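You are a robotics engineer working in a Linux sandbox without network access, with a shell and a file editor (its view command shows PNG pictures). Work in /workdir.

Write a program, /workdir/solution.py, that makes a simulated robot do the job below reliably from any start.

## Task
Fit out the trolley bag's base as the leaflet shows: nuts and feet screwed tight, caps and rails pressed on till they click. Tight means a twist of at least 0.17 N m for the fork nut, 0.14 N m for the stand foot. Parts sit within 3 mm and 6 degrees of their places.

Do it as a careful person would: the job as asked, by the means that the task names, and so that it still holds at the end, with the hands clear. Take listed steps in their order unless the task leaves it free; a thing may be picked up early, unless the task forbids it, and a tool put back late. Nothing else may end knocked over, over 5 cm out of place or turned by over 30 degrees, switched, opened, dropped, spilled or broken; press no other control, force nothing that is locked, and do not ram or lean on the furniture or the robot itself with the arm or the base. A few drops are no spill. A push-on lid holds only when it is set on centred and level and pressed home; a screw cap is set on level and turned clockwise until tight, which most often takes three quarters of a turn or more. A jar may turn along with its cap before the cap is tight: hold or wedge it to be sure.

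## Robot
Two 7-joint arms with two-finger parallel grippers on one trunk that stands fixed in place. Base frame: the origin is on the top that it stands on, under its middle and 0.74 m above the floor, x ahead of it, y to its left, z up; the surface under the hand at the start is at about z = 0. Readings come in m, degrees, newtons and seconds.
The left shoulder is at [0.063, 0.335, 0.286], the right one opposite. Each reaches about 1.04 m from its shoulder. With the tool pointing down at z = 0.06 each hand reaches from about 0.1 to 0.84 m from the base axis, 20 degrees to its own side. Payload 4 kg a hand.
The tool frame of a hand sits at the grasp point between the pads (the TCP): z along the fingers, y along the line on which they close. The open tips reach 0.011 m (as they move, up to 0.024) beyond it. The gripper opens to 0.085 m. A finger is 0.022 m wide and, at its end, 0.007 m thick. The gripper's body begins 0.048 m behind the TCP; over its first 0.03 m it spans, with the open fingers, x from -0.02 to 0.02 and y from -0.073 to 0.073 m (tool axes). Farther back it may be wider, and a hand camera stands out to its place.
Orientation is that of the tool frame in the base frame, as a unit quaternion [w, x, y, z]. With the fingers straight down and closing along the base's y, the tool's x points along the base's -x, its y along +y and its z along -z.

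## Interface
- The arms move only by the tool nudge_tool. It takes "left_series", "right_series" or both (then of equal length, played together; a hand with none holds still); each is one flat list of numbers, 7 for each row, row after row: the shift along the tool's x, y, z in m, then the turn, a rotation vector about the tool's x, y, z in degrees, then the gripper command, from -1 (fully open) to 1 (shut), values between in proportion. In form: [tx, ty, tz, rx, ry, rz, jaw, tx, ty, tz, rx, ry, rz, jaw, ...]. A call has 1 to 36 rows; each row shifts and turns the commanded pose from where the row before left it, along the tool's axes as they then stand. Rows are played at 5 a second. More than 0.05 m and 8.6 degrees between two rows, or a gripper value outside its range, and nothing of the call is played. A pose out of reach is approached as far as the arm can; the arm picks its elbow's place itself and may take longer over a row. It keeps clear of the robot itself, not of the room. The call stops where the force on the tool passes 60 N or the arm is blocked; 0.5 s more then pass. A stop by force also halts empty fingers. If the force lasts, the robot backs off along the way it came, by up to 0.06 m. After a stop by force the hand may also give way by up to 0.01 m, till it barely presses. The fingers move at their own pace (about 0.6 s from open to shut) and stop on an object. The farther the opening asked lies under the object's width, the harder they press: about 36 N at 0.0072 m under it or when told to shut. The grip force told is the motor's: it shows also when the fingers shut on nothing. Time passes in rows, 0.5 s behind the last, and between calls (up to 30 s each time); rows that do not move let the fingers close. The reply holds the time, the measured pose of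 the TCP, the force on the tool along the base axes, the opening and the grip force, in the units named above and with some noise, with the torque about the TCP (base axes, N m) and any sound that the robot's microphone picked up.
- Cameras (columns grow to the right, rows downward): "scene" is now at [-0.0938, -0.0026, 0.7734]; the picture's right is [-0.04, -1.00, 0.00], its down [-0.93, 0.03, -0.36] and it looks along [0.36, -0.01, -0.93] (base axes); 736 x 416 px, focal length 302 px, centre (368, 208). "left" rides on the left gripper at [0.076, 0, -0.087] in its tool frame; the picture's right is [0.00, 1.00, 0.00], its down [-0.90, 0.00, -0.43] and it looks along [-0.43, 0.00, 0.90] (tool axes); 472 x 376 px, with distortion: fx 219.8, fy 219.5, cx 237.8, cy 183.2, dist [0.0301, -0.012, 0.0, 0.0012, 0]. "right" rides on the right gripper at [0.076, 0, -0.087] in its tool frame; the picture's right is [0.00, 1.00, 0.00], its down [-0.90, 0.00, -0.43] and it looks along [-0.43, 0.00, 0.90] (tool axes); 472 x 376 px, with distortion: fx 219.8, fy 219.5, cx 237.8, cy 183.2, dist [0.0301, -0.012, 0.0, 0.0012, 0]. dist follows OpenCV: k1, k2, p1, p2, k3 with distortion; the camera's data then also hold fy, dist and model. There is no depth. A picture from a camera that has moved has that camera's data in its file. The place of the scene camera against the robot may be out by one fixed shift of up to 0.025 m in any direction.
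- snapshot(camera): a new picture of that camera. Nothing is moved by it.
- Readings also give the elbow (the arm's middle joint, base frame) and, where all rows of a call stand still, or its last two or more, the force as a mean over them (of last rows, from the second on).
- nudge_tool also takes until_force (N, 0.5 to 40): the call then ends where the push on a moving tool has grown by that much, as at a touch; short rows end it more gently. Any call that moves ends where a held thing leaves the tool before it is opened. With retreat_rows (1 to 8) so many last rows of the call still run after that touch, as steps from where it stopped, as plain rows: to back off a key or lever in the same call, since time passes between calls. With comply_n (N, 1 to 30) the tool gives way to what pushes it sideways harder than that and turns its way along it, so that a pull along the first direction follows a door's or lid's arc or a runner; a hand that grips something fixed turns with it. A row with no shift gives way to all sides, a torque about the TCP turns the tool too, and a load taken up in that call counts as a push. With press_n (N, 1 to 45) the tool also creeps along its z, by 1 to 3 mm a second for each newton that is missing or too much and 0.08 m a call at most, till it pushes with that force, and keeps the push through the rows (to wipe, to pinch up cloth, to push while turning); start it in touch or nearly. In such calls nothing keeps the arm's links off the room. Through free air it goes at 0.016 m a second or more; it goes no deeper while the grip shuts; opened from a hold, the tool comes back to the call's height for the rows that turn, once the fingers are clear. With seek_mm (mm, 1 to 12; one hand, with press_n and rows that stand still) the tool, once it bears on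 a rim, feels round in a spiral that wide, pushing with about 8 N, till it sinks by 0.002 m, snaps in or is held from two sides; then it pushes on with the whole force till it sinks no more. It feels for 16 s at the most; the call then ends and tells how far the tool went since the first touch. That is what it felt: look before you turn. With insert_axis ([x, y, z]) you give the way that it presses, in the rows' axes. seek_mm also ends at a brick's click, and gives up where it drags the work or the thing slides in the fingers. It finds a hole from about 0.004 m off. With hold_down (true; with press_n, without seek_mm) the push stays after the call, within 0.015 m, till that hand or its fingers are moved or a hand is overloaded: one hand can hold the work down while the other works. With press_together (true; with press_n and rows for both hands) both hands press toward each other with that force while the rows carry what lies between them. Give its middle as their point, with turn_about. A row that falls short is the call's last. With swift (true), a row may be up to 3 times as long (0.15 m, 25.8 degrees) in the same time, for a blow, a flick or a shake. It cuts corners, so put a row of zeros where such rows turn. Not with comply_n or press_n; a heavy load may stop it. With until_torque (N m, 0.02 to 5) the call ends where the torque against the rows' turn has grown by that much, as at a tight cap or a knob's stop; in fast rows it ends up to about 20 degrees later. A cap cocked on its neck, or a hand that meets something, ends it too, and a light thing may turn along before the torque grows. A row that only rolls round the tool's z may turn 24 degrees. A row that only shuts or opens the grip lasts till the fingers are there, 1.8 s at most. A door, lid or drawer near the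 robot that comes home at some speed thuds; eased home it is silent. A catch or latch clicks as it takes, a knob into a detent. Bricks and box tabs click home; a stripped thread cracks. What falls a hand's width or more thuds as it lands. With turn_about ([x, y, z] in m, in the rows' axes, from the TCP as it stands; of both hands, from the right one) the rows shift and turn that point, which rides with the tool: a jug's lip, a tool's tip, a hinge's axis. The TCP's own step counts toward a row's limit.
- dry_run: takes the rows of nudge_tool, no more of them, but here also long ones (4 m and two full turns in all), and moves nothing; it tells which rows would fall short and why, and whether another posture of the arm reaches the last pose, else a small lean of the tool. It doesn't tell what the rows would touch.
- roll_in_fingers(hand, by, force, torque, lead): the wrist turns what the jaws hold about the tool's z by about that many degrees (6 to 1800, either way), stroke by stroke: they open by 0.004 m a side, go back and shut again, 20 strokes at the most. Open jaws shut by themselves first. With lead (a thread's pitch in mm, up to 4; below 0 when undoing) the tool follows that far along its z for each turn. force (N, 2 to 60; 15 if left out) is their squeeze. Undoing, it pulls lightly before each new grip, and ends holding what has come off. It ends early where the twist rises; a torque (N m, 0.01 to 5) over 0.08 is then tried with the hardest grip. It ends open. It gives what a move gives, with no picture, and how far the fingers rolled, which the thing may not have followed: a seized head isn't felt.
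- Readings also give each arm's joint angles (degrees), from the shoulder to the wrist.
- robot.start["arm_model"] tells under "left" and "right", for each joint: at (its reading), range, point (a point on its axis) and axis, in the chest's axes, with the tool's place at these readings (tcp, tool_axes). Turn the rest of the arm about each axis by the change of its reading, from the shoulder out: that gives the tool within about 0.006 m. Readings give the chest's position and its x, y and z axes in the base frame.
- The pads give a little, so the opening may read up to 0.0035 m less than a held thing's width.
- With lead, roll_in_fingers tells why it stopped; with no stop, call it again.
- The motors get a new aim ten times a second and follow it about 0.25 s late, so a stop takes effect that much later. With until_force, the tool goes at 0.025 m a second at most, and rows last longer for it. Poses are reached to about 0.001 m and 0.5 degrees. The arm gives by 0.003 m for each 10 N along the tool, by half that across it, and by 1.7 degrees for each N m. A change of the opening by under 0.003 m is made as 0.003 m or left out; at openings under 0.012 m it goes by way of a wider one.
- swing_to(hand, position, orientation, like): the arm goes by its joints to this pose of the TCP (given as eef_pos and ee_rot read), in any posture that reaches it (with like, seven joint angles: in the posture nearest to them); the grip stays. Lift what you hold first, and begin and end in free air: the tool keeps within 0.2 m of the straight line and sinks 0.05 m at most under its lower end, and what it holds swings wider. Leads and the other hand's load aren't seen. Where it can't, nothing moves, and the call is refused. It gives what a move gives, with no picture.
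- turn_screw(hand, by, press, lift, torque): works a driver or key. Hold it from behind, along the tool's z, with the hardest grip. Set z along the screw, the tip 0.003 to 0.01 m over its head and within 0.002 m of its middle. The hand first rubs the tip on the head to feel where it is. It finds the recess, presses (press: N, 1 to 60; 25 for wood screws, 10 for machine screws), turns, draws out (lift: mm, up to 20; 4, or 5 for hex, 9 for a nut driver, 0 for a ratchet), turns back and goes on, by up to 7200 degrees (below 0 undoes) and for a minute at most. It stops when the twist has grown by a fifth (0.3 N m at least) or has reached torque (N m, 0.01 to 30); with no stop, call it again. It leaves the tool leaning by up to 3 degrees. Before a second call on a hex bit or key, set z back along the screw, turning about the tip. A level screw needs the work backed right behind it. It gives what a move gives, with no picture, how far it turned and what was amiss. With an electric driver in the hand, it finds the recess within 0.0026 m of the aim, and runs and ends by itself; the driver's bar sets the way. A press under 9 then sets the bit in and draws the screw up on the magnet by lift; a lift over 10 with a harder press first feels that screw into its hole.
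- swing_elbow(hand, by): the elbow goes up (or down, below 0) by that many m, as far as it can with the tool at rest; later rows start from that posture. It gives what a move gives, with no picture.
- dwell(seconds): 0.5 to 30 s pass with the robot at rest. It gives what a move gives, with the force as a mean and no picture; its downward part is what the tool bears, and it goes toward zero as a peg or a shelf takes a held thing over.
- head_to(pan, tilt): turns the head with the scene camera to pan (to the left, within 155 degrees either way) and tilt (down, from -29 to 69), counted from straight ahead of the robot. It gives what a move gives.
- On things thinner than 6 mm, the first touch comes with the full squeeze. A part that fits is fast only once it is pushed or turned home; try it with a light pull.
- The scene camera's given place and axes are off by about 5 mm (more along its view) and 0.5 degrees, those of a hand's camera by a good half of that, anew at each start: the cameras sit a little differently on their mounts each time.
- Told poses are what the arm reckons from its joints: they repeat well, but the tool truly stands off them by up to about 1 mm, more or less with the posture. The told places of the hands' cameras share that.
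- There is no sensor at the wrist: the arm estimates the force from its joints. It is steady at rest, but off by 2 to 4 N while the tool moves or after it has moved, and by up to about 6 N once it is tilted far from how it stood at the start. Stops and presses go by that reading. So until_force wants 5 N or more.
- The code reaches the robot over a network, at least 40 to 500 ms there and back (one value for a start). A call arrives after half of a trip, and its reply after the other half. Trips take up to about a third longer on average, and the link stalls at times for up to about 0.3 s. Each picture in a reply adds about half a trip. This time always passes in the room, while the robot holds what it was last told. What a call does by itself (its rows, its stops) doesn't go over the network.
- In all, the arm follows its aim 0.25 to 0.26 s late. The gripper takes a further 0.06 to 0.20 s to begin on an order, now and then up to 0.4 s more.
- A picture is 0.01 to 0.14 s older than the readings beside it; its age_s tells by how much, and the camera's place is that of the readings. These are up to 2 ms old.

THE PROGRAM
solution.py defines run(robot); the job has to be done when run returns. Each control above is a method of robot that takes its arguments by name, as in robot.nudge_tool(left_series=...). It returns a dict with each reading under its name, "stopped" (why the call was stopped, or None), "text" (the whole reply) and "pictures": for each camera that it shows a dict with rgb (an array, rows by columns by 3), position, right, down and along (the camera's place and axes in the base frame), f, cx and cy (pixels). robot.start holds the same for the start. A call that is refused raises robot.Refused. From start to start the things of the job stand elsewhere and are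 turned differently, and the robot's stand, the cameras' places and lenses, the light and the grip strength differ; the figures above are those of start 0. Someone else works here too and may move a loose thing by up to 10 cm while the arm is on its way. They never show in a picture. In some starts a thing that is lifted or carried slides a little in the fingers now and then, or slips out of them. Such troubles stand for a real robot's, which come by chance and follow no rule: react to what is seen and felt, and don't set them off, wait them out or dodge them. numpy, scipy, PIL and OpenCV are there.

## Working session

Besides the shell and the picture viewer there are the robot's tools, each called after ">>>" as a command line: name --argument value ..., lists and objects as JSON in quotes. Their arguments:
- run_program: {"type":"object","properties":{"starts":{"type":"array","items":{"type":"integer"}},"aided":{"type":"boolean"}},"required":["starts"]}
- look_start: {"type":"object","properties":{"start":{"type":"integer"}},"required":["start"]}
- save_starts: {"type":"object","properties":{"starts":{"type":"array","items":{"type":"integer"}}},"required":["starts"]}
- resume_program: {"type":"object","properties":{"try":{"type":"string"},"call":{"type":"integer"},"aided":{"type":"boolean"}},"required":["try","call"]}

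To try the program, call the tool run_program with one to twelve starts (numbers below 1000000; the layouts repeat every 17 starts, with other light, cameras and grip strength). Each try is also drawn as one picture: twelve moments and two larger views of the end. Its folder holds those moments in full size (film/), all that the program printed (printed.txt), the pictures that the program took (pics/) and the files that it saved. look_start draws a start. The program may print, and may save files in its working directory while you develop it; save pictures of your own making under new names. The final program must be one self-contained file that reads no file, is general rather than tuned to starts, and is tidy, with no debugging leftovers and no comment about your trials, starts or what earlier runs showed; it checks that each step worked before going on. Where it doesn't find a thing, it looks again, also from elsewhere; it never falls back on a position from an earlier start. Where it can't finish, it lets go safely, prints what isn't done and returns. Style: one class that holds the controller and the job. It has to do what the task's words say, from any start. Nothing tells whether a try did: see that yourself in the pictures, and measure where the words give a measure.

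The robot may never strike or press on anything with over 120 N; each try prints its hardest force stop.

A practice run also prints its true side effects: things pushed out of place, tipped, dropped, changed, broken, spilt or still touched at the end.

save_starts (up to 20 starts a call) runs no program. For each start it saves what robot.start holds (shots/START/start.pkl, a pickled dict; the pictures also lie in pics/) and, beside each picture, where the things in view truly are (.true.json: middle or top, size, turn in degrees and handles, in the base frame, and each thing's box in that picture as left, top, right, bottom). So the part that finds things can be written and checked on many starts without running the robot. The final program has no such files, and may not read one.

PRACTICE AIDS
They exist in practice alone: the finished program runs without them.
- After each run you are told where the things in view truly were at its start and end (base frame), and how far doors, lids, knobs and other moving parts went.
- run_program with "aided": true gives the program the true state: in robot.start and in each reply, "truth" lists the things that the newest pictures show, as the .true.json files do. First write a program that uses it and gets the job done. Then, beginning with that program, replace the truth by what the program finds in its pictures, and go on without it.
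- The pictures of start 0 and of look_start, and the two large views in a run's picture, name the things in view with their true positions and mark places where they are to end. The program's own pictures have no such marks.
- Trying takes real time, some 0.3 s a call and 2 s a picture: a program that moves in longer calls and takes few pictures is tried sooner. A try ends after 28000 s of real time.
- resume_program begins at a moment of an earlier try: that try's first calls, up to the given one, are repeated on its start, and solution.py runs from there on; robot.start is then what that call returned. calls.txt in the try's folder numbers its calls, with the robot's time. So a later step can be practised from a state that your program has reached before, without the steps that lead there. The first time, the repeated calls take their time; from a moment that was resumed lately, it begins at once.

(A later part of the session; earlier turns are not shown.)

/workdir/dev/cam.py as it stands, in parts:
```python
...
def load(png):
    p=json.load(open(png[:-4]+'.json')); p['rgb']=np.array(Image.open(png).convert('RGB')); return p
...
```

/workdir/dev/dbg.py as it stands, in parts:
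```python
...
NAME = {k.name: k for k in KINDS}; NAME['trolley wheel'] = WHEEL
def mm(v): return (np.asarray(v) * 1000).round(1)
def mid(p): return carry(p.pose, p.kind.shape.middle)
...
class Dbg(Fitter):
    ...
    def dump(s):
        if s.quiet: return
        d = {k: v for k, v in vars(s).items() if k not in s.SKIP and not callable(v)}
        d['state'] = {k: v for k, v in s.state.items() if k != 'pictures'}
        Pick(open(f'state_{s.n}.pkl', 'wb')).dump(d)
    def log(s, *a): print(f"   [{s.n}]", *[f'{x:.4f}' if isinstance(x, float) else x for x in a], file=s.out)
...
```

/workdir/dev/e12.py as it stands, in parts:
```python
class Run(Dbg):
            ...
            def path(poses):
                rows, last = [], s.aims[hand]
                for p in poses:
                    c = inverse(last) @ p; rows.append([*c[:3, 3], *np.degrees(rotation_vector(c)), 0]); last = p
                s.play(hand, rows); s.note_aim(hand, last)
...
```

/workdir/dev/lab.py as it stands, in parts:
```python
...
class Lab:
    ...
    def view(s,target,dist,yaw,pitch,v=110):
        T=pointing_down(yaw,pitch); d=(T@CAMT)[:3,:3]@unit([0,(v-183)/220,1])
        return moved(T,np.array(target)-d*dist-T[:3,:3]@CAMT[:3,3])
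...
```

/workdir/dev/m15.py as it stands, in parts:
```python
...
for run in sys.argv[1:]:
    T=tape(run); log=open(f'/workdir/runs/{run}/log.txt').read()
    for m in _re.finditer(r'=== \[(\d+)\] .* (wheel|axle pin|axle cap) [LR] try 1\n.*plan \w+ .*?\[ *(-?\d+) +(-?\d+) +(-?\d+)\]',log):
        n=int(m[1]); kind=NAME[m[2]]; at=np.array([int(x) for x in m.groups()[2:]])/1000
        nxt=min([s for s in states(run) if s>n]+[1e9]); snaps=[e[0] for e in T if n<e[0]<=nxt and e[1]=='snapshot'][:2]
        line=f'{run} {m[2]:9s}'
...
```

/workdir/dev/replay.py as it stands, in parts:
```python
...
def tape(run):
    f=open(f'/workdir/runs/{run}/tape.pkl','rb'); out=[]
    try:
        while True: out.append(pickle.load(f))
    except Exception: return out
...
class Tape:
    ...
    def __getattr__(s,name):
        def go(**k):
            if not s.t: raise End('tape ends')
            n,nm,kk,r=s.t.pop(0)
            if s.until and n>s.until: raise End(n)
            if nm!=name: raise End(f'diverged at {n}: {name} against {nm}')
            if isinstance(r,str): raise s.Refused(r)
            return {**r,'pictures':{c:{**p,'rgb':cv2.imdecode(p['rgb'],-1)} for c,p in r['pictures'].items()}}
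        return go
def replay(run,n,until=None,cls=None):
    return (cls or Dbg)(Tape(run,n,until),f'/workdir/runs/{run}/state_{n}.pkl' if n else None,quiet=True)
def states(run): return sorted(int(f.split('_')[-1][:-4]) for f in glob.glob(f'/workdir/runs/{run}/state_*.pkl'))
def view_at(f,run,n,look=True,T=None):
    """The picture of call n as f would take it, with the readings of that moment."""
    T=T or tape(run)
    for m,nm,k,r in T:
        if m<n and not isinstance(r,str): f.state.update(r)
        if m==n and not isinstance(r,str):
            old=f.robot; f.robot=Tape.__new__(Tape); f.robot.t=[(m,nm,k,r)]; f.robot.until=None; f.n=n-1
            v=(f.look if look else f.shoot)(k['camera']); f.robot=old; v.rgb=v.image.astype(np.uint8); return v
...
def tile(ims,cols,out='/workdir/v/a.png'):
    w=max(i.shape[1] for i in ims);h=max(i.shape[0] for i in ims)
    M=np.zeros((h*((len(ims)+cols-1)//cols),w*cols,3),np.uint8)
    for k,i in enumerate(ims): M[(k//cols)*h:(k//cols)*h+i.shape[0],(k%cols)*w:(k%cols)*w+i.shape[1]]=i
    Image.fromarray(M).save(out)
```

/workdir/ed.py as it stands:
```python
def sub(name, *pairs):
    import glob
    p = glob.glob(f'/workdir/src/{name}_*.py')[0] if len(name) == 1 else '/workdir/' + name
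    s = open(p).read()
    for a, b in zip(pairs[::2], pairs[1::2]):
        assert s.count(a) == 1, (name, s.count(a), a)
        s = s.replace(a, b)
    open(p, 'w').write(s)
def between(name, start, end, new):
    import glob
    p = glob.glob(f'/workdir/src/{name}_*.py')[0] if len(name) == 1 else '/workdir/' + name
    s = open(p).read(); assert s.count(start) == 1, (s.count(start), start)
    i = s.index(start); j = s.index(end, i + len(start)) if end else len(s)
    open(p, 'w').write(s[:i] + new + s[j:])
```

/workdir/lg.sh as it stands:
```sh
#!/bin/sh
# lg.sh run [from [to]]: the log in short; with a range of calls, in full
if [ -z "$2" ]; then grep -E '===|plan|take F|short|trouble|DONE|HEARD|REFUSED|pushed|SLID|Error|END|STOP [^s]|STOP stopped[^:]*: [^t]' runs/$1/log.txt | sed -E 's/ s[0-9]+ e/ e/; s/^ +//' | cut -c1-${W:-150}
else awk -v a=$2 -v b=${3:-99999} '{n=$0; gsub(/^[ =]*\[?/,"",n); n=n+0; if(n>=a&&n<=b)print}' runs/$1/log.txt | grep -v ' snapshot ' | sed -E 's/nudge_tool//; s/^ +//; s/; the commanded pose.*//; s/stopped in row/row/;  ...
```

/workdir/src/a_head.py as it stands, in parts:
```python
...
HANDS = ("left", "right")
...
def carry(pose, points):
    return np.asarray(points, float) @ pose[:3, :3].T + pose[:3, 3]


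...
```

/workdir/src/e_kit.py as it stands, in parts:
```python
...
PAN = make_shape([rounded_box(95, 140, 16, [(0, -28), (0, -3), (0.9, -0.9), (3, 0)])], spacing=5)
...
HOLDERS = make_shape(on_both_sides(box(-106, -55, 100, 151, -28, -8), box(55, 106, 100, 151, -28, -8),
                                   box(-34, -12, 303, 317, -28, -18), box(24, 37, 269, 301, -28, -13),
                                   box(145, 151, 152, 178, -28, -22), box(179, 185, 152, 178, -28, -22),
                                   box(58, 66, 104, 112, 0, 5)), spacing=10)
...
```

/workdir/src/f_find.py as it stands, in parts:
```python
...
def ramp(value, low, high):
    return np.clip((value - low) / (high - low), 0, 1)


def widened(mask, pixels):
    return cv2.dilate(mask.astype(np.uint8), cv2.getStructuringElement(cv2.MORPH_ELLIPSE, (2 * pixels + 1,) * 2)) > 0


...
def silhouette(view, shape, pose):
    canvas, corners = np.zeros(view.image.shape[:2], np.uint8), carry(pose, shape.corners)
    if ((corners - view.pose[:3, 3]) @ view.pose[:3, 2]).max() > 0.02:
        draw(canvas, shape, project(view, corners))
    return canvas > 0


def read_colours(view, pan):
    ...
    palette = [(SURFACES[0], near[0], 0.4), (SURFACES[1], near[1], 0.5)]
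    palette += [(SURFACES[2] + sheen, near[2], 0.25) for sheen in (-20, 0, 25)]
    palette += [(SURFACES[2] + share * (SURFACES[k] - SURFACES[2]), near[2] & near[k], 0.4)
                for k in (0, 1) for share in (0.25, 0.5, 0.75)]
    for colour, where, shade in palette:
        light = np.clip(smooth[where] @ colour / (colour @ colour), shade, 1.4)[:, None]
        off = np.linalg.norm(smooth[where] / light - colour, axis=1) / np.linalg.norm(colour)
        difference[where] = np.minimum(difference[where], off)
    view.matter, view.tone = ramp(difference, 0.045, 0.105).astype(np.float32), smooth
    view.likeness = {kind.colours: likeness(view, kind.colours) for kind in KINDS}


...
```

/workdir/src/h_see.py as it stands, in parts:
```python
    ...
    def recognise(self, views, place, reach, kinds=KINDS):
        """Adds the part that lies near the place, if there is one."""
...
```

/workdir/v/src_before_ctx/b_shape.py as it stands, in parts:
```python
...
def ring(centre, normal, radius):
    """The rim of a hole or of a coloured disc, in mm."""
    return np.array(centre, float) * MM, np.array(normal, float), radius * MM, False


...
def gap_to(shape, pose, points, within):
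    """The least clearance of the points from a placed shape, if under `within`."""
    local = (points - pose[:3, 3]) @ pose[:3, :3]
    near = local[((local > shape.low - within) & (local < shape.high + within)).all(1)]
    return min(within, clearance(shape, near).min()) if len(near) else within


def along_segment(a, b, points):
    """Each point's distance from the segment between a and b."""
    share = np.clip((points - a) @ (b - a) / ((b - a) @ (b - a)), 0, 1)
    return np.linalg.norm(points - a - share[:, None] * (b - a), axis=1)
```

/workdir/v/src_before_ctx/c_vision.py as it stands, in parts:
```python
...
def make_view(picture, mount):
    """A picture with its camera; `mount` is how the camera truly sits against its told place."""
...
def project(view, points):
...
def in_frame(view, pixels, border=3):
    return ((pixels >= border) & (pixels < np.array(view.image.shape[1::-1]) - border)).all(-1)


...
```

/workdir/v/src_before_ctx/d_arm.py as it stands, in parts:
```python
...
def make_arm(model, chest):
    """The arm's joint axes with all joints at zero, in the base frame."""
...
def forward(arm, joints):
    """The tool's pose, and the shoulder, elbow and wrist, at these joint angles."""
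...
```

```bash
cd /workdir && cat > dev/n4.py <<'E'
exec(open('/workdir/dev/replay.py').read())
rows=[]
for run in sorted(os.path.basename(p) for p in glob.glob('/workdir/runs/01[5-9]_start*')):
    if not os.path.exists(f'/workdir/runs/{run}/start.pkl'): continue
    st=pickle.load(open(f'/workdir/runs/{run}/start.pkl','rb')); arms={h:make_arm(st['arm_model'][h],st['chest position']) for h in HANDS}
    for n,name,k,r in tape(run):
        if name=='swing_to':
            h=k['hand']; a=np.array(st[h+'_joint angles']); b=np.array(k['like'])
            P=np.array([forward(arms[h],q)[0][:3,3] for q in np.linspace(a,b,25)])
            rows.append((isinstance(r,str),along_segment(P[0],P[-1]+1e-9,P).max(),min(P[0,2],P[-1,2])-P[:,2].min(),*b,np.abs(b-a).max()))
        if not isinstance(r,str): st.update(r)
R=np.array(rows); ok=R[R[:,0]==0]; bad=R[R[:,0]==1]
print(arms['left'].limits.T)
print(len(ok),'dev',np.sort(ok[:,1])[-12:].round(3),'sink',np.sort(ok[:,2])[-8:].round(3))
print('q3>110',(abs(ok[:,5])>110).sum(),'q5>110',(abs(ok[:,7])>110).sum(),'q6<0',(ok[:,8]<0).sum(),'q2<0',(ok[:,4]<0).sum())
print(np.unique(np.c_[bad[:,1:3].round(2),bad[:,[5,7,8]].round(-1)],axis=0))
print(ok[(abs(ok[:,7])>110)|(ok[:,8]<0)][:,1:].round(1)[:20])
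E
python3 dev/n4.py
```

```text
[[-175. -126. -175.    2. -175. -117. -175.]
 [ 175.  126.  175.  145.  175.  117.  175.]]
1624 dev [0.36 0.36 0.36 0.39 0.39 0.4  0.41 0.48 0.51 0.54 0.56 0.56] sink [0.07 0.07 0.07 0.07 0.08 0.09 0.11 0.13]
q3>110 2 q5>110 2 q6<0 8 q2<0 105
[[   0.06    0.   -120.    -10.     70.  ]
 [   0.1     0.   -140.    -10.     80.  ]
 [   0.12    0.   -110.    -20.     80.  ]
 [   0.14    0.   -100.    -30.     90.  ]
 [   0.19    0.     50.    160.    -40.  ]
 [   0.19    0.01   70.    150.    -50.  ]
 [   0.2     0.01   -0.    -90.    -30.  ]
 [   0.2     0.01   -0.    -20.    100.  ]
 [   0.22    0.01  -30.    -80.    -50.  ]
 [   0.22    0.01   90.    150.    -60.  ]
 [   0.24    0.01   -0.   -100.    -30.  ]
 [   0.25    0.     50.    160.    -40.  ]
 [   0.25    0.01  -30.    -90.    -50.  ]
 [   0.26    0.    -40.     30.     70.  ]
 [   0.26    0.     50.    160.    -40.  ]
 [   0.26    0.     70.    150.    -50.  ]
 [   0.27    0.    -20.     10.     70.  ]
 [   0.27    0.    -20.     20.     60.  ]
 [   0.27    0.      0.     -0.     60.  ]
 [   0.27    0.      0.     -0.     70.  ]
 [   0.27    0.     20.    -20.     60.  ]
 [   0.27    0.     20.    -20.     70.  ]
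 [   0.28    0.     90.    150.    -60.  ]
 [   0.3     0.    -40.     30.     70.  ]
 [   0.3     0.    -40.     30.     80.  ]
 [   0.3     0.    -20.     10.     80.  ]
 [   0.3     0.    -20.     20.     70.  ]
 [   0.31    0.      0.     -0.     70.  ]
 [   0.32    0.     90.    150.    -60.  ]
 [   0.55    0.     70.     30.     70.  ]]
[[   0.3    0.    87.2   34.8   -0.   118.3  -63.5  -31.    32.6  123.1]
 [   0.     0.    46.1   33.4    0.   126.5   20.3  -32.8   -8.7  101.1]
 [   0.1    0.    61.4   28.9   -0.   121.8  -52.8  -21.1  -56.6   97.8]
 [   0.4    0.    65.5   29.3    0.   116.4   79.6  -10.5  -65.6  105.2]
 [   0.1    0.1   81.9   33.    -0.   136.6  -27.6  -55.9   38.9  134.8]
 [   0.5    0.1   72.9   46.5   18.9   46.3  155.7  -75.2   -8.4  170.2]
 [   0.3    0.   -43.3   30.8    0.   119.6  148.7  -76.6 -111.4  155.4]
 [   0.2    0.1   53.1   18.    -0.   124.   102.   -33.6   -7.1  138.2]]
```

```bash
cd /workdir && W=150 ./lg.sh 019_start1 92 222 | grep -v 'pan share\|held share' | grep 'held\|SLID\|aim\|short\|until\|pan \[\|===\|take' | head -90
```

```text
97 t398  {'until_force': 6} r[ 320.9 -398.1   46.4] l0 y180 w31.6 F[2 2 0]
[99] take True
[101]   held [ 0.  -0.2  0.7] [ 0.   -0.16  0.05] true-est [0.4 0.1 1.1] yaw0.0 tilt90
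[101]   pan [291.1 -78.6  37. ] [ 0.02  0.03 -0.46]
104 t410  {'until_force': 6} r[ 323.8 -113.5   64.3] l0 y180 w15.7 F[1 0 1] H[ 0.3  0.1 -0.9]t90 STOP row 8: touch
[105]   held [ 0.9 -0.   0. ] [-0.   -0.08  0.05] true-est [-0.2  0.6  0.2] yaw0.0 tilt90
[106]   pan [291.1 -78.6  37. ] [ 0.02  0.03 -0.5 ]
[109]   pan [291.1 -78.7  37.2] [ 0.01  0.04 -0.53]
[109] aim [ 351.7  -218.77   91.5 ]
111 t418  {'until_force': 6} r[ 351.2 -265.7   91.8] l0 y180 w15.7 F[ 2  2 -1] H[-0.9  0.6  0.2]t90 STOP row 5: touch
[111] short 0.0469
[112]   pan [291.1 -78.7  37.2] [ 0.01  0.04 -0.53]
116 t425  {'until_force': 6} r[ 323.4 -114.7   63.9] l0 y180 w15.7 F[0 0 2] H[-0.8 -0.1 -0.6]t90 STOP row 7: touch
[117]   held [ 0.1 -0.1  0. ] [ 0.   -0.15  0.02] true-est [0.  0.9 0.1] yaw0.0 tilt90
[118]   pan [291.2 -78.7  37.2] [ 0.01  0.04 -0.54]
[121]   pan [290.8 -78.9  37.3] [ 0.02  0.05 -0.36]
[121] aim [ 351.61 -218.7    91.1 ]
123 t434  {'until_force': 6} r[ 351.2 -265.9   91.5] l0 y180 w15.7 F[1 1 0] H[-1.1  0.8  0.5]t90 STOP row 5: touch
[123] short 0.0472
[124]   pan [290.7 -78.9  37.3] [ 0.02  0.05 -0.35]
128 t441  {'until_force': 6} r[ 323.5 -113.8   64.2] l0 y180 w15.7 F[1 1 1] H[-1.   0.1  0.2]t90 STOP row 8: touch
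[129]   held [ 0.1 -0.1  0. ] [ 0.   -0.11  0.01] true-est [-0.1  1.1  0.1] yaw0.0 tilt90
[130]   pan [290.7 -78.9  37.3] [ 0.02  0.05 -0.35]
[133]   pan [291.3 -78.6  37.1] [ 0.01  0.04 -0.6 ]
[133] aim [ 351.5  -218.47   91.4 ]
135 t450  {'until_force': 6} r[ 350.8 -267.6   89.6] l1 y180 w15.7 F[0 0 0] H[-1.   0.5  0. ]t93 STOP row 4: touch
[135] short 0.0491
[136]   pan [291.4 -78.5  37.2] [ 0.01  0.04 -0.65]
140 t457  {'until_force': 6} r[ 324.4 -113.9   63.7] l0 y180 w15.7 F[1 1 2] H[-1.2  0.1  0.4]t92 STOP row 7: touch
[141]   held [-0.4  0.1 -0. ] [-0.    0.12 -0.01] true-est [-0.   0.8 -0.9] yaw10.0 tilt92
[142]   pan [291.4 -78.5  37.2] [ 0.01  0.04 -0.65]
[145]   pan [291.3 -78.6  37. ] [ 0.01  0.03 -0.57]
[145] aim [ 351.59 -218.86   90.9 ]
147 t466  {'until_force': 6} r[ 351.2 -265.6   92.9] l0 y180 w15.7 F[1 0 0] H[-0.5  0.8  1. ]t92 STOP row 5: touch
[147] short 0.0467
[148]   pan [291.3 -78.6  37. ] [ 0.01  0.03 -0.57]
152 t473  {'until_force': 6} r[ 324.4 -113.3   63.9] l0 y180 w15.7 F[2 0 3] H[-0.2  0.   1. ]t92 STOP row 7: touch
[153]   held [ 0. -0.  0.] [0.   0.07 0.01] true-est [-0.1  0.2 -0.8] yaw10.0 tilt92
[154]   pan [291.3 -78.6  37. ] [ 0.01  0.03 -0.57]
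[157]   pan [291.5 -78.6  37.4] [-0.    0.06 -0.74]
[157] aim [ 351.37 -219.11   91.1 ]
159 t481  {'until_force': 6} r[ 349.7 -267.8   90.8] l0 y180 w15.7 F[2 0 0] H[-0.7  0.4  0.7]t92 STOP row 4: touch
[159] short 0.0487
[163]   held [0.  0.3 0.2] [-0.    0.18 -0.05] true-est [-0.8 -0.2 -0.5] yaw40.0 tilt92
166 t489  {'until_force': 6} r[ 339.  -105.5   63.9] l0 y-151 w15.7 F[1 2 3] H[-0.3  0.1  0.6]t92
=== [170] t494 cpu67 axle pin R try 2
178 t506  {'until_force': 6} r[ 340.5 -102.9   65.5] l9 y-151 w32.5 F[1 1 0]
[180] take True
[182]   held [-0.  -0.1 -0.6] [ 0.   -0.03  0.  ] true-est [-0.1  0.2  0.5] yaw2.0 tilt90
[182]   pan [290.7 -78.5  36.8] [ 0.02  0.01 -0.22]
185 t518  {'until_force': 6} r[ 323.8 -113.3   64.9] l0 y180 w15.9 F[1 1 2] H[-0.4  0.  -1. ]t90 STOP row 8: touch
[186]   held [ 0.3 -0.1  0. ] [ 0.   -0.04  0.06] true-est [-0.2  0.7  0.2] yaw5.0 tilt90
[187]   pan [290.6 -78.5  36.8] [ 0.02  0.02 -0.18]
[190]   pan [290.2 -78.9  37.1] [ 0.03  0.04 -0.01]
[190] aim [ 351.94 -219.13   92.1 ]
192 t526  {'until_force': 6} r[ 353.2 -266.5   92.2] l0 y180 w15.9 F[0 1 0] H[0.1 0.6 0.1]t90 STOP row 4: touch
[192] short 0.0474
[193]   pan [290.1 -78.9  37.1] [0.03 0.04 0.03]
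197 t533  {'until_force': 6} r[ 323.4 -113.2   65. ] l0 y180 w15.9 F[2 1 1] H[-0.6  0.8 -0.1]t90 STOP row 7: touch
[198]   held [-0.1 -0.  -0. ] [-0.   -0.1   0.04] true-est [-0.8  0.5  0.1] yaw0.0 tilt90
[199]   pan [290.1 -79.   37.1] [0.03 0.04 0.04]
[202]   pan [289.9 -79.1  37.2] [0.02 0.04 0.1 ]
[202] aim [ 351.95 -219.26   92.2 ]
204 t541  {'until_force': 6} r[ 352.2 -268.1   88.9] l0 y180 w15.9 F[1 0 0] H[-0.5  0.4 -0.4]t90 STOP row 4: touch
[204] short 0.0488
[205]   pan [289.9 -79.1  37.2] [0.02 0.04 0.11]
209 t549  {'until_force': 6} r[ 323.  -113.7   65.2] l0 y-180 w15.9 F[1 1 2] H[0.  0.  0.1]t90 STOP row 7: touch
[210]   held [ 0.3 -0.1  0. ] [-0.   -0.16  0.04] true-est [-0.1  0.3  0.1] yaw1.0 tilt90
[211]   pan [289.9 -79.1  37.2] [0.02 0.04 0.11]
[214]   pan [290.3 -78.8  37. ] [ 0.02  0.03 -0.04]
[214] aim [ 351.91 -218.78   92.4 ]
216 t561  {'until_force': 6} r[ 352.  -218.8   94.5] l0 y-180 w15.9 F[ 1 -2 -3] H[-0.5  0.2  0.1]t90 STOP row 19: touch
[216] short 0.0000
[219]   pan [289.8 -79.2  37.2] [-0.06  0.03  0.24]
=== [219] t563 cpu74 axle cap R try 1
```

```bash
cd /workdir && python3 - <<'E'
exec(open('/workdir/dev/replay.py').read())
for n,name,k,r in tape('019_start1'):
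    if n in (40,42,44,46,70,88,101,110,111,123,135,147,192,204,215,216,217,218,219,230) and not isinstance(r,str):
        print(n,name[:5],mm(r.get('right_eef_pos',0)),[(t['name'].split()[-1],mm(t['centre']).astype(int).tolist(),t['yaw'],t['tilt']) for t in r['truth'] if np.linalg.norm(np.array(t['centre'][:2])-(.33,-.2))<.075 and t['centre'][2]>.04 or 'pan' in t['name']])
E
W=170 ./lg.sh 019_start1 36 92 | grep -v 'pan share\|held share' | cut -c1-200 | head -70
```

```text
40 snaps 0 [('fork', [329, -189, 88], -90.0, 0)]
42 nudge [ 351.3 -187.6   80.2] [('fork', [329, -188, 61], -90.0, 0)]
44 nudge [ 350.2 -187.4  135.3] [('fork', [329, -188, 61], -90.0, 0)]
46 nudge [ 350.3 -188.   145.7] [('fork', [329, -188, 61], -90.0, 0)]
70 nudge [ 296.8 -189.2  147.7] [('fork', [329, -188, 61], -89.0, 0), ('nut', [296, -188, 51], 120.0, 0)]
88 nudge [ 351.2 -187.4  165.2] [('fork', [329, -188, 61], -89.0, 0), ('wheel', [352, -187, 71], 1.0, 90), ('nut', [296, -188, 51], 120.0, 0)]
101 snaps 0 [('fork', [329, -188, 61], -89.0, 0), ('wheel', [352, -187, 71], 1.0, 90), ('pin', [301, -242, 133], 0.0, 90), ('nut', [296, -188, 51], 120.0, 0)]
110 nudge [ 350.8 -271.5   90.8] [('fork', [329, -188, 61], -89.0, 0), ('wheel', [352, -187, 71], 1.0, 90), ('pin', [351, -241, 71], 2.0, 90), ('nut', [296, -188, 51], 120.0, 0)]
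111 nudge [ 351.2 -265.7   91.8] [('fork', [329, -187, 61], -89.0, 0), ('wheel', [352, -187, 71], 1.0, 90), ('pin', [351, -235, 72], 1.0, 90), ('nut', [296, -187, 51], 120.0, 0)]
123 nudge [ 351.2 -265.9   91.5] [('fork', [329, -187, 61], -89.0, 0), ('wheel', [352, -187, 71], 1.0, 90), ('pin', [351, -235, 72], 0.0, 90), ('nut', [296, -187, 51], 120.0, 0)]
135 nudge [ 350.8 -267.6   89.6] [('fork', [329, -187, 61], -89.0, 0), ('wheel', [352, -186, 71], 1.0, 90), ('pin', [351, -237, 70], 13.0, 93), ('nut', [296, -187, 51], 120.0, 0)]
147 nudge [ 351.2 -265.6   92.9] [('fork', [329, -187, 61], -89.0, 0), ('wheel', [352, -186, 71], 1.0, 90), ('pin', [351, -235, 73], 10.0, 92), ('nut', [296, -187, 51], 120.0, 0)]
192 nudge [ 353.2 -266.5   92.2] [('fork', [329, -187, 61], -89.0, 0), ('wheel', [352, -186, 71], 1.0, 90), ('pin', [353, -236, 72], -1.0, 90), ('nut', [296, -187, 51], 120.0, 0)]
204 nudge [ 352.2 -268.1   88.9] [('fork', [329, -187, 61], -89.0, 0), ('wheel', [352, -186, 71], 1.0, 90), ('pin', [352, -237, 69], 6.0, 90), ('nut', [296, -187, 51], 120.0, 0)]
215 nudge [ 352.5 -272.1   95.2] [('fork', [329, -187, 61], -89.0, 0), ('wheel', [352, -186, 71], 1.0, 90), ('pin', [352, -241, 75], 7.0, 90), ('nut', [296, -187, 51], 120.0, 0)]
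216 nudge [ 352.  -218.8   94.5] [('fork', [329, -187, 62], -89.0, 0), ('wheel', [352, -186, 74], -6.0, 90), ('pin', [352, -188, 74], 10.0, 90), ('nut', [296, -187, 52], 120.0, 0)]
217 nudge [ 352.  -218.7   94.6] [('fork', [329, -187, 61], -89.0, 0), ('wheel', [352, -186, 72], -180.0, 90), ('pin', [352, -189, 72], 0.0, 90), ('nut', [296, -187, 51], 120.0, 0)]
218 nudge [ 351.8 -218.6  150.2] [('fork', [329, -187, 61], -89.0, 0), ('wheel', [352, -186, 72], -179.0, 90), ('pin', [352, -189, 72], 0.0, 90), ('nut', [296, -187, 51], 120.0, 0)]
219 snaps 0 [('fork', [329, -187, 61], -89.0, 0), ('wheel', [352, -186, 72], -179.0, 90), ('pin', [352, -189, 72], 0.0, 90), ('nut', [296, -187, 51], 120.0, 0)]
230 swing [ 301.8 -138.8  155.4] [('fork', [329, -187, 61], -89.0, 0), ('wheel', [352, -186, 72], -180.0, 90), ('pin', [352, -189, 72], 0.0, 90), ('nut', [296, -187, 51], 120.0, 0), ('cap', [302, -144, 133], -179.0, 90)]
36 t127 swing_to  r[ 352.5 -137.9  168.3] l0 y-90 w38.0 F[2 1 0] dq62 off0 H[ 0.6  0.1 -0.1]t0
[37]   held [0.  0.2 0.1] [ 0.05 -0.44  0.04] true-est [0.4 0.1 0.2] yaw-90.0 tilt0
[37]   pan [289.6 -80.   36.5] [-0.09 -0.03 -0.15]
38 t129   r[ 350.9 -187.9  169. ] l0 y-90 w38.0 F[1 3 0] H[-0.2 -0.2 -0.7]t0
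39 t130   r[ 351.2 -188.5  107.2] l0 y-90 w38.0 F[1 2 1] H[ 0.5  0.2 -0.5]t0
[40]   held [-0.1 -0.  -0.6] [-0.02 -0.07 -0.02] true-est [ 0.5 -0.2 -0.1] yaw-90.0 tilt0
[40]   pan [289.5 -79.8  36.5] [-0.18 -0.06 -0.15]
[40] aim [ 350.86 -187.58   79.59]
41 t132   r[ 351.3 -187.7  103.6] l0 y-90 w38.0 F[1 1 1] H[0.5 0.  0.5]t0
42 t134  {'until_force': 6} r[ 351.3 -187.6   80.2] l0 y-90 w38.0 F[1 0 1] H[0.4 0.1 0.1]t0 STOP row 9: touch
[42] short 0.0006
43 t136   r[ 351.3 -187.6   80.2] l0 y-90 w54.5 F[1 1 1]
44 t137   r[ 350.2 -187.4  135.3] l1 y-90 w54.5 F[ 1  0 -1]
[45]   pan [289.6 -79.6  36.5] [-0.02 -0.05 -0.1 ]
[45]   standoff [0.79 0.78 0.68 0.53 0.47 0.4  0.39 0.38] 417.4386
[45] confirm 0.0001 True
[45] DONE wheel fork R true-est [ 0.6 -0.3  0.5] yaw-90.0 tilt0
=== [45] t137 cpu41 fork nut R try 1
[45] plan right fork nut[127 209   7]z1.00 s1056 e0.78 g1.5 cost1.5 lean0 w25 open41 rest None
46 t139   r[ 350.3 -188.   145.7] l0 y-90 w54.5 F[ 1  1 -2]
47 t140   r[ 351.  -187.6  145.9] l0 y-90 w50.5 F[1 0 0]
48 t144 swing_to  r[125.2 158.  145.8] l0 y-91 w50.5 F[2 1 0] dq58 off1
[49]   - axle pin[240 134  15]z-0.09 s262 e0.36 g1.7
[49]   + fork nut[183 277  21]z0.03 s251 e0.54 g1.1 true-est [-55.6 -69.6 -13.2] yaw142.0 tilt0
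50 t146   r[126.3 208.5 146.1] l0 y-91 w50.5 F[ 2 -1 -1]
51 t147   r[126.6 208.2  81.2] l0 y-91 w50.5 F[1 1 1]
[52]   - stand foot[240  93  41]z1.00 s2866 e0.78 g1.4
[52]   - fork nut[127 207   8]z1.00 s704 e0.77 g1.5
[52]   - fork nut[183 277  21]z0.03 s251 e0.54 g1.1
[52]   + stand foot[240  93  41]z1.00 s2881 e0.79 g1.0 true-est [ 0.8 -0.  -0.7] yaw6.0 tilt0
[52]   + fork nut[127 207   9]z1.00 s1795 e0.78 g0.8 true-est [ 0.3 -0.3 -0.6] yaw142.0 tilt0
[52]   + axle pin[187 258  18]z-0.43 s623 e0.52 g0.8 true-est [133.4 -49.7   9.3] yaw-180.0 tilt90
[52] again right fork nut[127 207   9]z1.00 s1795 e0.78 g0.8 cost2.2 lean1 w25 open41 rest None
53 t151   r[127.3 207.5  83.3] l1 y-89 w41.2 F[1 2 0]
54 t154  {'until_force': 6} r[126.9 206.8  28.8] l1 y-89 w41.2 F[1 2 1]
55 t155   r[126.9 206.9  28.8] l1 y-89 w24.9 F[1 2 1]
56 t157   r[126.8 206.5 153.6] l1 y-89 w24.9 F[ 1  1 -1] H[0.5 0.5 0.5]t1
[56] take True
57 t160 swing_to  r[ 295.  -138.5  152.7] l0 y-90 w24.9 F[ 1  3 -1] dq46 off1 H[ 0.1 -0.5  0.6]t1
[58]   held [0.  0.1 0.1] [-0.    0.06  0.  ] true-est [ 0.1  0.5 -0.5] yaw141.0 tilt1
[58]   pan [290.2 -80.4  36.8] [-0.03 -0.08 -0.09]
59 t162   r[ 296.  -188.6  152.9] l0 y-90 w24.9 F[1 2 0] H[-0.   0.3  0.7]t1
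60 t163   r[ 296.  -188.3   91.6] l0 y-90 w24.9 F[1 0 2] H[-0.  -0.4  0.4]t1
[61]   held [0.  0.  0.1] [ 0. -0.  0.] true-est [-0.1  0.5 -0.3] yaw141.0 tilt1
[61]   pan [290.2 -80.2  36.9] [-0.1  -0.11 -0.07]
[61] aim [ 296.05 -188.08   71.42]
62 t164   r[ 296.4 -188.    88.8] l0 y-90 w24.9 F[2 1 0] H[-0.5 -0.2  0.5]t1
63 t166  {'until_force': 6} r[ 296.  -187.8   77.7] l0 y-90 w24.9 F[1 1 1] H[-0.1  0.   0.4]t0 STOP row 6: touch
[63] short 0.0063
64 t229 roll_in_fingers {'by': 1080, 'force': 15, 'torque': 0.25, 'lead': 1.0} r[ 294.7 -188.2   74.1] l1 y70 w37.7 F[2 1 0] // fingers rolled: 920.0
65 t300 roll_in_fingers {'by': 1080, 'force': 15, 'torque': 0.25, 'lead': 1.0} r[ 295.9 -188.4   71.8] l0 y70 w37.1 F[2 1 0] // fingers rolled: 900.0
66 t347 roll_in_fingers {'by': 1080, 'force': 15, 'torque': 0.25, 'lead': 1.0} r[ 296.1 -188.    70.7] l1 y-127 w35.1 F[1 1 0] STOP the twist at the wrist rose to the tor
67 t348   r[ 296.  -188.    70.6] l1 y-127 w41.2 F[1 1 0]
68 t349   r[ 296.3 -188.8  125.2] l1 y-127 w41.2 F[ 1  1 -1]
[69]   pan [289.6 -79.3  36.4] [-0.16 -0.03  0.05]
[69]   standoff [0.83 0.86 0.84 0.31 0.35 0.35 0.35 0.33] 83.0841
[69] confirm 0.0001 True
[69] DONE fork nut R true-est [ 0.3 -0.7  0. ] yaw120.0 tilt0
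=== [69] t349 cpu47 wheel R try 1
[69] plan right wheel[ 456 -246   37]z0.00 s6170 e0.75 g1.6 cost1.1 lean0 w21 open37 rest None
70 t350   r[ 296.8 -189.2  147.7] l1 y-127 w41.2 F[1 1 0]
71 t352   r[ 296.7 -189.2  147.4] l1 y-127 w49.9 F[1 1 0]
72 t354 swing_to  r[ 456.4 -196.1  146.1] l0 y-90 w49.9 F[ 1  1 -1] dq41 off0
[73]   + wheel fork[ 323 -166   52]z-0.78 s433 e0.37 g1.2 true-est [  5.8 -22.2   9.3] yaw-89.0 tilt0
[73]   + axle pin[230 142  16]z0.00 s99 e0.58 g2.3 true-est [89.9 65.9 10.6] yaw-180.0 tilt90
74 t357   r[ 456.5 -246.7  131. ] l0 y-90 w49.9 F[1 2 0]
[75]   - wheel[ 455 -245   37]z-0.00 s1804 e0.88 g1.6
[75]   + wheel[ 455 -245   37]z-0.00 s4744 e0.85 g0.9 true-est [-0.2 -0.1  0. ] yaw21.0 tilt90
[75]   + axle pin[ 322 -212   45]z-0.00 s337 e0.55 g1.2 true-est [  -0.5 -155.3  -17.7] yaw0.0 tilt90
[75] again right wheel[ 455 -245   37]z-0.00 s4744 e0.85 g0.9 cost2.2 lean0 w21 open37 rest None
```

```bash
cd /workdir && grep -l seek_mm dev/*.py; grep -h 'seek_mm' runs/*/log.txt runs/*/printed.txt 2>/dev/null | cut -c1-330 | head -20; grep -h 'short 0.0[34]\|axle pin . try' runs/01[4-6]*/log.txt | awk '/try/{printf "\n"; next}{printf "%s ", $3}' | sort | uniq -c | sort -rn | head -30
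```

```text
     45 
      2 0.0461 
      2 0.0343 
      1 0.0498 0.0492 0.0494 0.0490 
      1 0.0496 0.0493 0.0490 0.0480 
      1 0.0496 0.0474 
      1 0.0493 0.0497 0.0499 
      1 0.0489 0.0498 
      1 0.0489 0.0375 0.0497 
      1 0.0476 0.0476 0.0474 0.0474 
      1 0.0475 0.0476 0.0474 0.0473 
      1 0.0470 0.0474 0.0472 0.0471 
      1 0.0461 0.0482 
      1 0.0456 
      1 0.0413 0.0412 0.0415 0.0416 
      1 0.0357 
      1 0.0347 0.0463 0.0350 
```

```bash
cd /workdir && sed -n 25,200p src/a_head.py | grep -A1 '^def ' | grep -v '^--' | grep '^def\|"""' ; grep -A14 '^def gap_to' src/b_shape.py; python3 - <<'E'
import re,glob,numpy as np,collections
G=[];T=[]
for f in sorted(glob.glob('runs/01[69]_start*/log.txt')):
    for l in open(f):
        m=re.match(r'\s+\[(\d+)\]\s+\+ (.*?)\[(.*?)\]z(\S+) s(\S+) e(\S+) g(\S+) ?(?:true-est \[(.*?)\])?',l)
        if m:
            d=np.linalg.norm([float(x) for x in m[8].split()]) if m[8] else -1
            (G if d>15 else T if d>=0 else []).append((f[5:16],m[1],m[2],m[3],float(m[5]),float(m[6]),float(m[7]),round(d)))
print(len(G),len(T))
for name,L in (('ghost',G),('true',T)):
    print(name,collections.Counter(x[2] for x in L))
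    print(' share',np.histogram([x[5] for x in L],[0,.4,.45,.5,.55,.6,.65,.7,1])[0],' score*g2',np.histogram([x[4]*x[6]**2 for x in L],[0,200,300,400,600,800,1200,2000,1e9])[0])
E
```

```text
def unit(v):
def rotation(vector):
def rotation_vector(matrix):
def pose_of(position=(0, 0, 0), axes=None):
def shift(x=0.0, y=0.0, z=0.0):
def turn(axis, degrees):
def inverse(pose):
def carry(pose, points):
def moved(pose, vector):
def twisted(pose, twist):
    """The pose shifted by twist[:3] and turned about its origin by twist[3:], in outer axes."""
def angle_between(a, b):
def apart(a, b):
    """Distance and angle in degrees between two poses."""
def alike(a, b):
def heading(vector):
def aligning(a, b):
    """The least turn that takes direction a to direction b."""
def pointing_down(yaw=0.0, pitch=0.0):
def lean_of(tools):
    """The angle in degrees between the fingers and straight down."""
def gap_to(shape, pose, points, within):
    """The least clearance of the points from a placed shape, if under `within`."""
    local = (points - pose[:3, 3]) @ pose[:3, :3]
    near = local[((local > shape.low - within) & (local < shape.high + within)).all(1)]
    return min(within, clearance(shape, near).min()) if len(near) else within


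def along_segment(a, b, points):
    """Each point's distance from the segment between a and b."""
    share = np.clip((points - a) @ (b - a) / ((b - a) @ (b - a)), 0, 1)
    return np.linalg.norm(points - a - share[:, None] * (b - a), axis=1)


130 435
ghost Counter({'axle pin': 50, 'handle cap': 33, 'fork nut': 28, 'skid rail': 6, 'stand foot': 5, 'axle cap': 3, 'wheel fork': 2, 'wheel': 2, 'grab handle': 1})
 share [29 26 16 12 10  9  9 19]  score*g2 [10 12 25 41 21 10  8  3]
true Counter({'axle cap': 77, 'fork nut': 73, 'axle pin': 68, 'skid rail': 47, 'wheel fork': 42, 'stand foot': 36, 'wheel': 36, 'handle cap': 33, 'grab handle': 23})
 share [  2   0   2   7  11  25  49 339]  score*g2 [  1   2   5  20  39 125  60 183]
```

```bash
cd /workdir && cat > dev/m16.py <<'E'
exec(open('/workdir/dev/replay.py').read())
import re as _re, random
ims=[];random.seed(int(sys.argv[1])); info=[]
for run in sys.argv[2:]:
    T=tape(run); pics={n:(k,r) for n,name,k,r in T if name=='snapshot'}; st=pickle.load(open(f'/workdir/runs/{run}/start.pkl','rb'))
    for l in open(f'/workdir/runs/{run}/log.txt'):
        m=_re.match(r'\s+\[(\d+)\]\s+\+ (.*?)\[(.*?)\]z(\S+) s(\S+) e(\S+) g(\S+) ?(?:true-est \[(.*?)\])?',l)
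        if m and (not m[8] or np.linalg.norm([float(x) for x in m[8].split()])>15) and float(m[6])<.66 and int(m[1]) in pics:
            k,r=pics[int(m[1])]; p=r['pictures'][k['camera']]; v=make_view({**p,'rgb':cv2.imdecode(p['rgb'],-1)},np.eye(4))
            q=project(v,np.array([float(x) for x in m[3].split()])/1000)[0]
            if not in_frame(v,q,0): continue
            c=cv2.getRectSubPix(v.image.astype(np.uint8),(90,90),tuple(map(float,q))); c=cv2.resize(c,(180,180),interpolation=cv2.INTER_CUBIC); cv2.circle(c,(90,90),3,(0,255,255),1)
            cv2.putText(c,f'{run[2:3]}.{run[9:]}.{m[1]} {m[2].split()[-1]} {m[6]}',(2,12),0,.42,(255,255,0),1); ims.append(c)
random.shuffle(ims); print(len(ims)); tile(ims[:40],8)
E
python3 dev/m16.py 1 $(cd runs; ls -d 016_start* 019_start*)
```

```text
100
```

View /workdir/v/a.png

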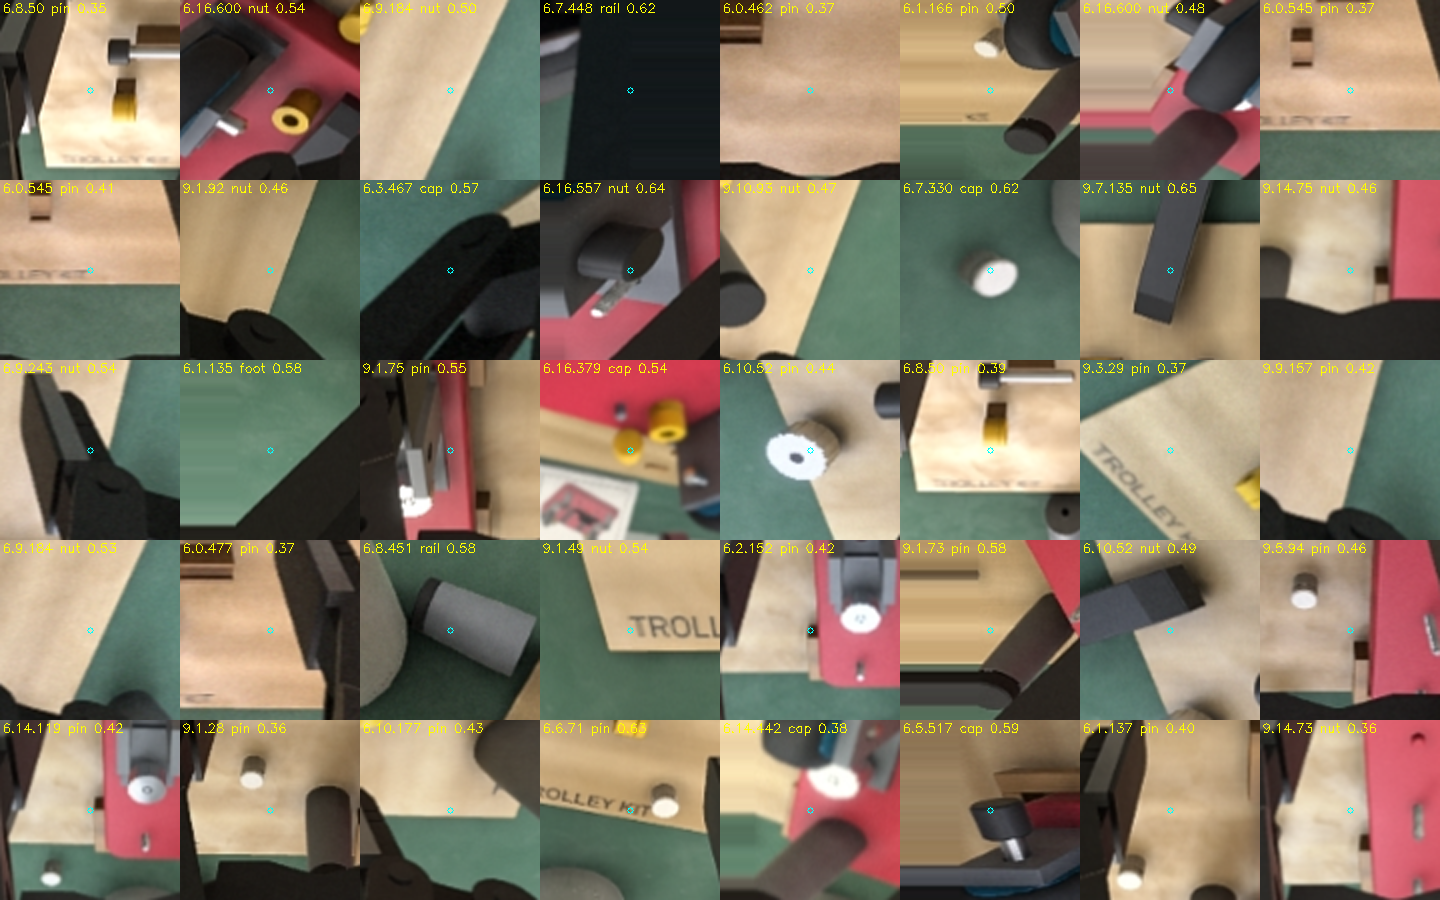

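```bash
cd /workdir && python3 - <<'E'
from ed import *
sub('f','view.matter, view.tone = ramp(difference, 0.045, 0.105).astype(np.float32), smooth','view.matter, view.tone, view.difference = ramp(difference, 0.045, 0.105).astype(np.float32), smooth, difference')
E
cat > dev/m17.py <<'E'
exec(open('/workdir/dev/replay.py').read())
import re as _re, random
out=[]
for run in sys.argv[2:]:
    T=tape(run); pics={n:r for n,name,k,r in T if name=='snapshot'}; S=states(run); done=set()
    for l in open(f'/workdir/runs/{run}/log.txt'):
        m=_re.match(r'\s+\[(\d+)\]\s+\+ (.*?)\[(.*?)\]z(\S+) s(\S+) e(\S+) g(\S+) ?(?:true-est \[(.*?)\])?',l)
        if not m or int(m[1]) not in pics: continue
        n=int(m[1]); at=np.array([float(x) for x in m[3].split()])/1000; kind=NAME[m[2]]
        if float(m[6])>.7 and kind.colours!='shiny' or not [s for s in S if s<n]: continue
        f=replay(run,max(s for s in S if s<n)); f.log=lambda *a:None; f.held=None
        for p in f.parts: p.__dict__.setdefault('cradle',None)
        v=view_at(f,run,n,T=T); f.parts=[p for p in f.parts if np.linalg.norm((mid(p)-at)[:2])>.02]; k=len(f.parts)
        f.recognise([v],at,.01,[kind])
        if len(f.parts)==k: continue
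        p=f.parts[-1]; inside=silhouette(v,kind.shape,p.pose)&(v.trust>0); d=v.difference[inside]
        tr=min(pics[n]['truth'],key=lambda t:np.linalg.norm((t['centre']-mid(p))[:2])+('pan' in t['name'])); dist=np.linalg.norm((tr['centre']-mid(p))[:2])
        pts=carry(p.pose,kind.skin); deep=min([gap_to(s,q,pts,.001) for s,q in [(PAN,f.pan),(HOLDERS,f.pan)]+[(x.kind.shape,f.pan@x.pose) for x in f.slots if x.filled]])
        c=cv2.getRectSubPix(v.image.astype(np.uint8),(70,70),tuple(map(float,project(v,mid(p))[0])))
        out.append(dict(run=run,n=n,kind=kind.name,share=p.share,q=np.percentile(d,[30,50,70,85]),cover=p.cover/p.area,true=NAME.get(tr['name']) is kind and dist<.012,dist=dist,deep=deep,crop=c,cradle=p.cradle is not None,seen=p.area/max(1,silhouette(v,kind.shape,p.pose).sum())))
pickle.dump(out,open(sys.argv[1],'wb'))
E
export OMP_NUM_THREADS=1 OPENBLAS_NUM_THREADS=1; cd runs; A=$(ls -d 016_start*); B=$(ls -d 019_start*); cd ..
(python3 dev/m17.py v/g1.pkl $A > v/o1.txt 2>&1 &) ; python3 dev/m17.py v/g2.pkl $B > v/o2.txt 2>&1; while pgrep -f m17.py >/dev/null; do sleep 3; done; grep -v snapshot v/o1.txt v/o2.txt | tail
python3 - <<'E'
import pickle,numpy as np
np.set_printoptions(precision=2,suppress=True,linewidth=170)
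L=pickle.load(open('v/g1.pkl','rb'))+pickle.load(open('v/g2.pkl','rb'))
T=[x for x in L if x['true']]; G=[x for x in L if not x['true']]
print(len(T),len(G))
for i in range(4):
    print('q',i,'true low',np.sort([x['q'][i] for x in T])[:8],'ghost pct',np.percentile([x['q'][i] for x in G],[10,25,40,50,60,75]))
print('deep true',np.sort([x['deep']*1000 for x in T if not x['cradle']])[:10],'ghost',np.sort([x['deep']*1000 for x in G])[:30])
print('share true',np.sort([x['share'] for x in T])[:12]); print('seen true',np.sort([x['seen'] for x in T])[:12],'ghost',np.percentile([x['seen'] for x in G],[10,25,50]))
E
```

```text
217 72
q 0 true low [0.02 0.03 0.03 0.05 0.06 0.06 0.06 0.07] ghost pct [0.07 0.08 0.08 0.09 0.11 0.12]
q 1 true low [0.08 0.1  0.1  0.1  0.1  0.11 0.11 0.11] ghost pct [0.08 0.09 0.1  0.11 0.13 0.17]
q 2 true low [0.11 0.11 0.11 0.11 0.12 0.12 0.12 0.12] ghost pct [0.09 0.1  0.12 0.12 0.15 0.2 ]
q 3 true low [0.11 0.11 0.12 0.12 0.12 0.13 0.13 0.13] ghost pct [0.1  0.11 0.13 0.15 0.18 0.23]
deep true [-5.14 -1.09 -0.89 -0.64 -0.41 -0.27 -0.26 -0.21 -0.2   0.2 ] ghost [-2.96 -2.72 -2.6  -1.55 -0.26 -0.02 -0.01 -0.    0.    0.01  0.93  1.    1.    1.    1.    1.    1.    1.    1.    1.    1.    1.    1.    1.    1.    1.    1.    1.
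  1.    1.  ]
share true [0.38 0.41 0.48 0.5  0.5  0.5  0.52 0.52 0.54 0.55 0.56 0.56]
seen true [0.29 0.34 0.38 0.39 0.39 0.4  0.41 0.42 0.44 0.45 0.45 0.45] ghost [0.47 0.73 0.97]
```

```bash
cd /workdir && python3 - <<'E'
s=open('dev/m17.py').read()
s=s.replace("        out.append(dict(","""        g=np.log(v.tone.mean(2)+10); sil=silhouette(v,kind.shape,p.pose); ring=widened(sil,5)&~widened(sil,2)&(v.trust>0); core=inside&~widened(~sil,1)
        if core.sum()<5 or ring.sum()<5: continue
        ft=[g[core].std(),np.abs(g[core]-np.median(g[ring])).mean(),np.percentile(np.abs(g[core]-np.median(g[ring])),75),v.matter[core].mean()-v.matter[ring].mean(),np.abs(np.log(v.tone[core]+10)-np.median(np.log(v.tone[ring]+10),0)).max(1).mean()]
        out.append(dict(ft=ft,""")
open('dev/m17.py','w').write(s)
E
export OMP_NUM_THREADS=1 OPENBLAS_NUM_THREADS=1; cd runs; A=$(ls -d 016_start*); B=$(ls -d 019_start*); cd ..
(python3 dev/m17.py v/g1.pkl $A > v/o1.txt 2>&1 &) ; python3 dev/m17.py v/g2.pkl $B > v/o2.txt 2>&1; while pgrep -f m17.py >/dev/null; do sleep 3; done; grep -v snapshot v/o1.txt v/o2.txt | tail
python3 - <<'E'
import pickle,numpy as np,cv2
np.set_printoptions(precision=2,suppress=True,linewidth=170)
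L=pickle.load(open('v/g1.pkl','rb'))+pickle.load(open('v/g2.pkl','rb'))
T=[x for x in L if x['true']]; G=[x for x in L if not x['true']]
print(len(T),len(G))
for i in range(5):
    print('ft',i,'true low',np.sort([x['ft'][i] for x in T])[:8],'ghost pct',np.percentile([x['ft'][i] for x in G],[10,25,40,50,60,75]))
E
```

```text
217 72
ft 0 true low [0.06 0.06 0.06 0.06 0.06 0.07 0.07 0.08] ghost pct [0.03 0.05 0.08 0.1  0.19 0.29]
ft 1 true low [0.08 0.09 0.09 0.11 0.11 0.11 0.13 0.17] ghost pct [0.07 0.09 0.11 0.15 0.28 0.39]
ft 2 true low [0.04 0.05 0.08 0.11 0.12 0.14 0.16 0.18] ghost pct [0.09 0.11 0.14 0.18 0.4  0.5 ]
ft 3 true low [0.47 0.52 0.53 0.6  0.61 0.61 0.62 0.62] ghost pct [0.24 0.33 0.41 0.5  0.56 0.79]
ft 4 true low [0.21 0.21 0.22 0.25 0.25 0.25 0.27 0.3 ] ghost pct [0.08 0.12 0.16 0.21 0.45 0.58]
```

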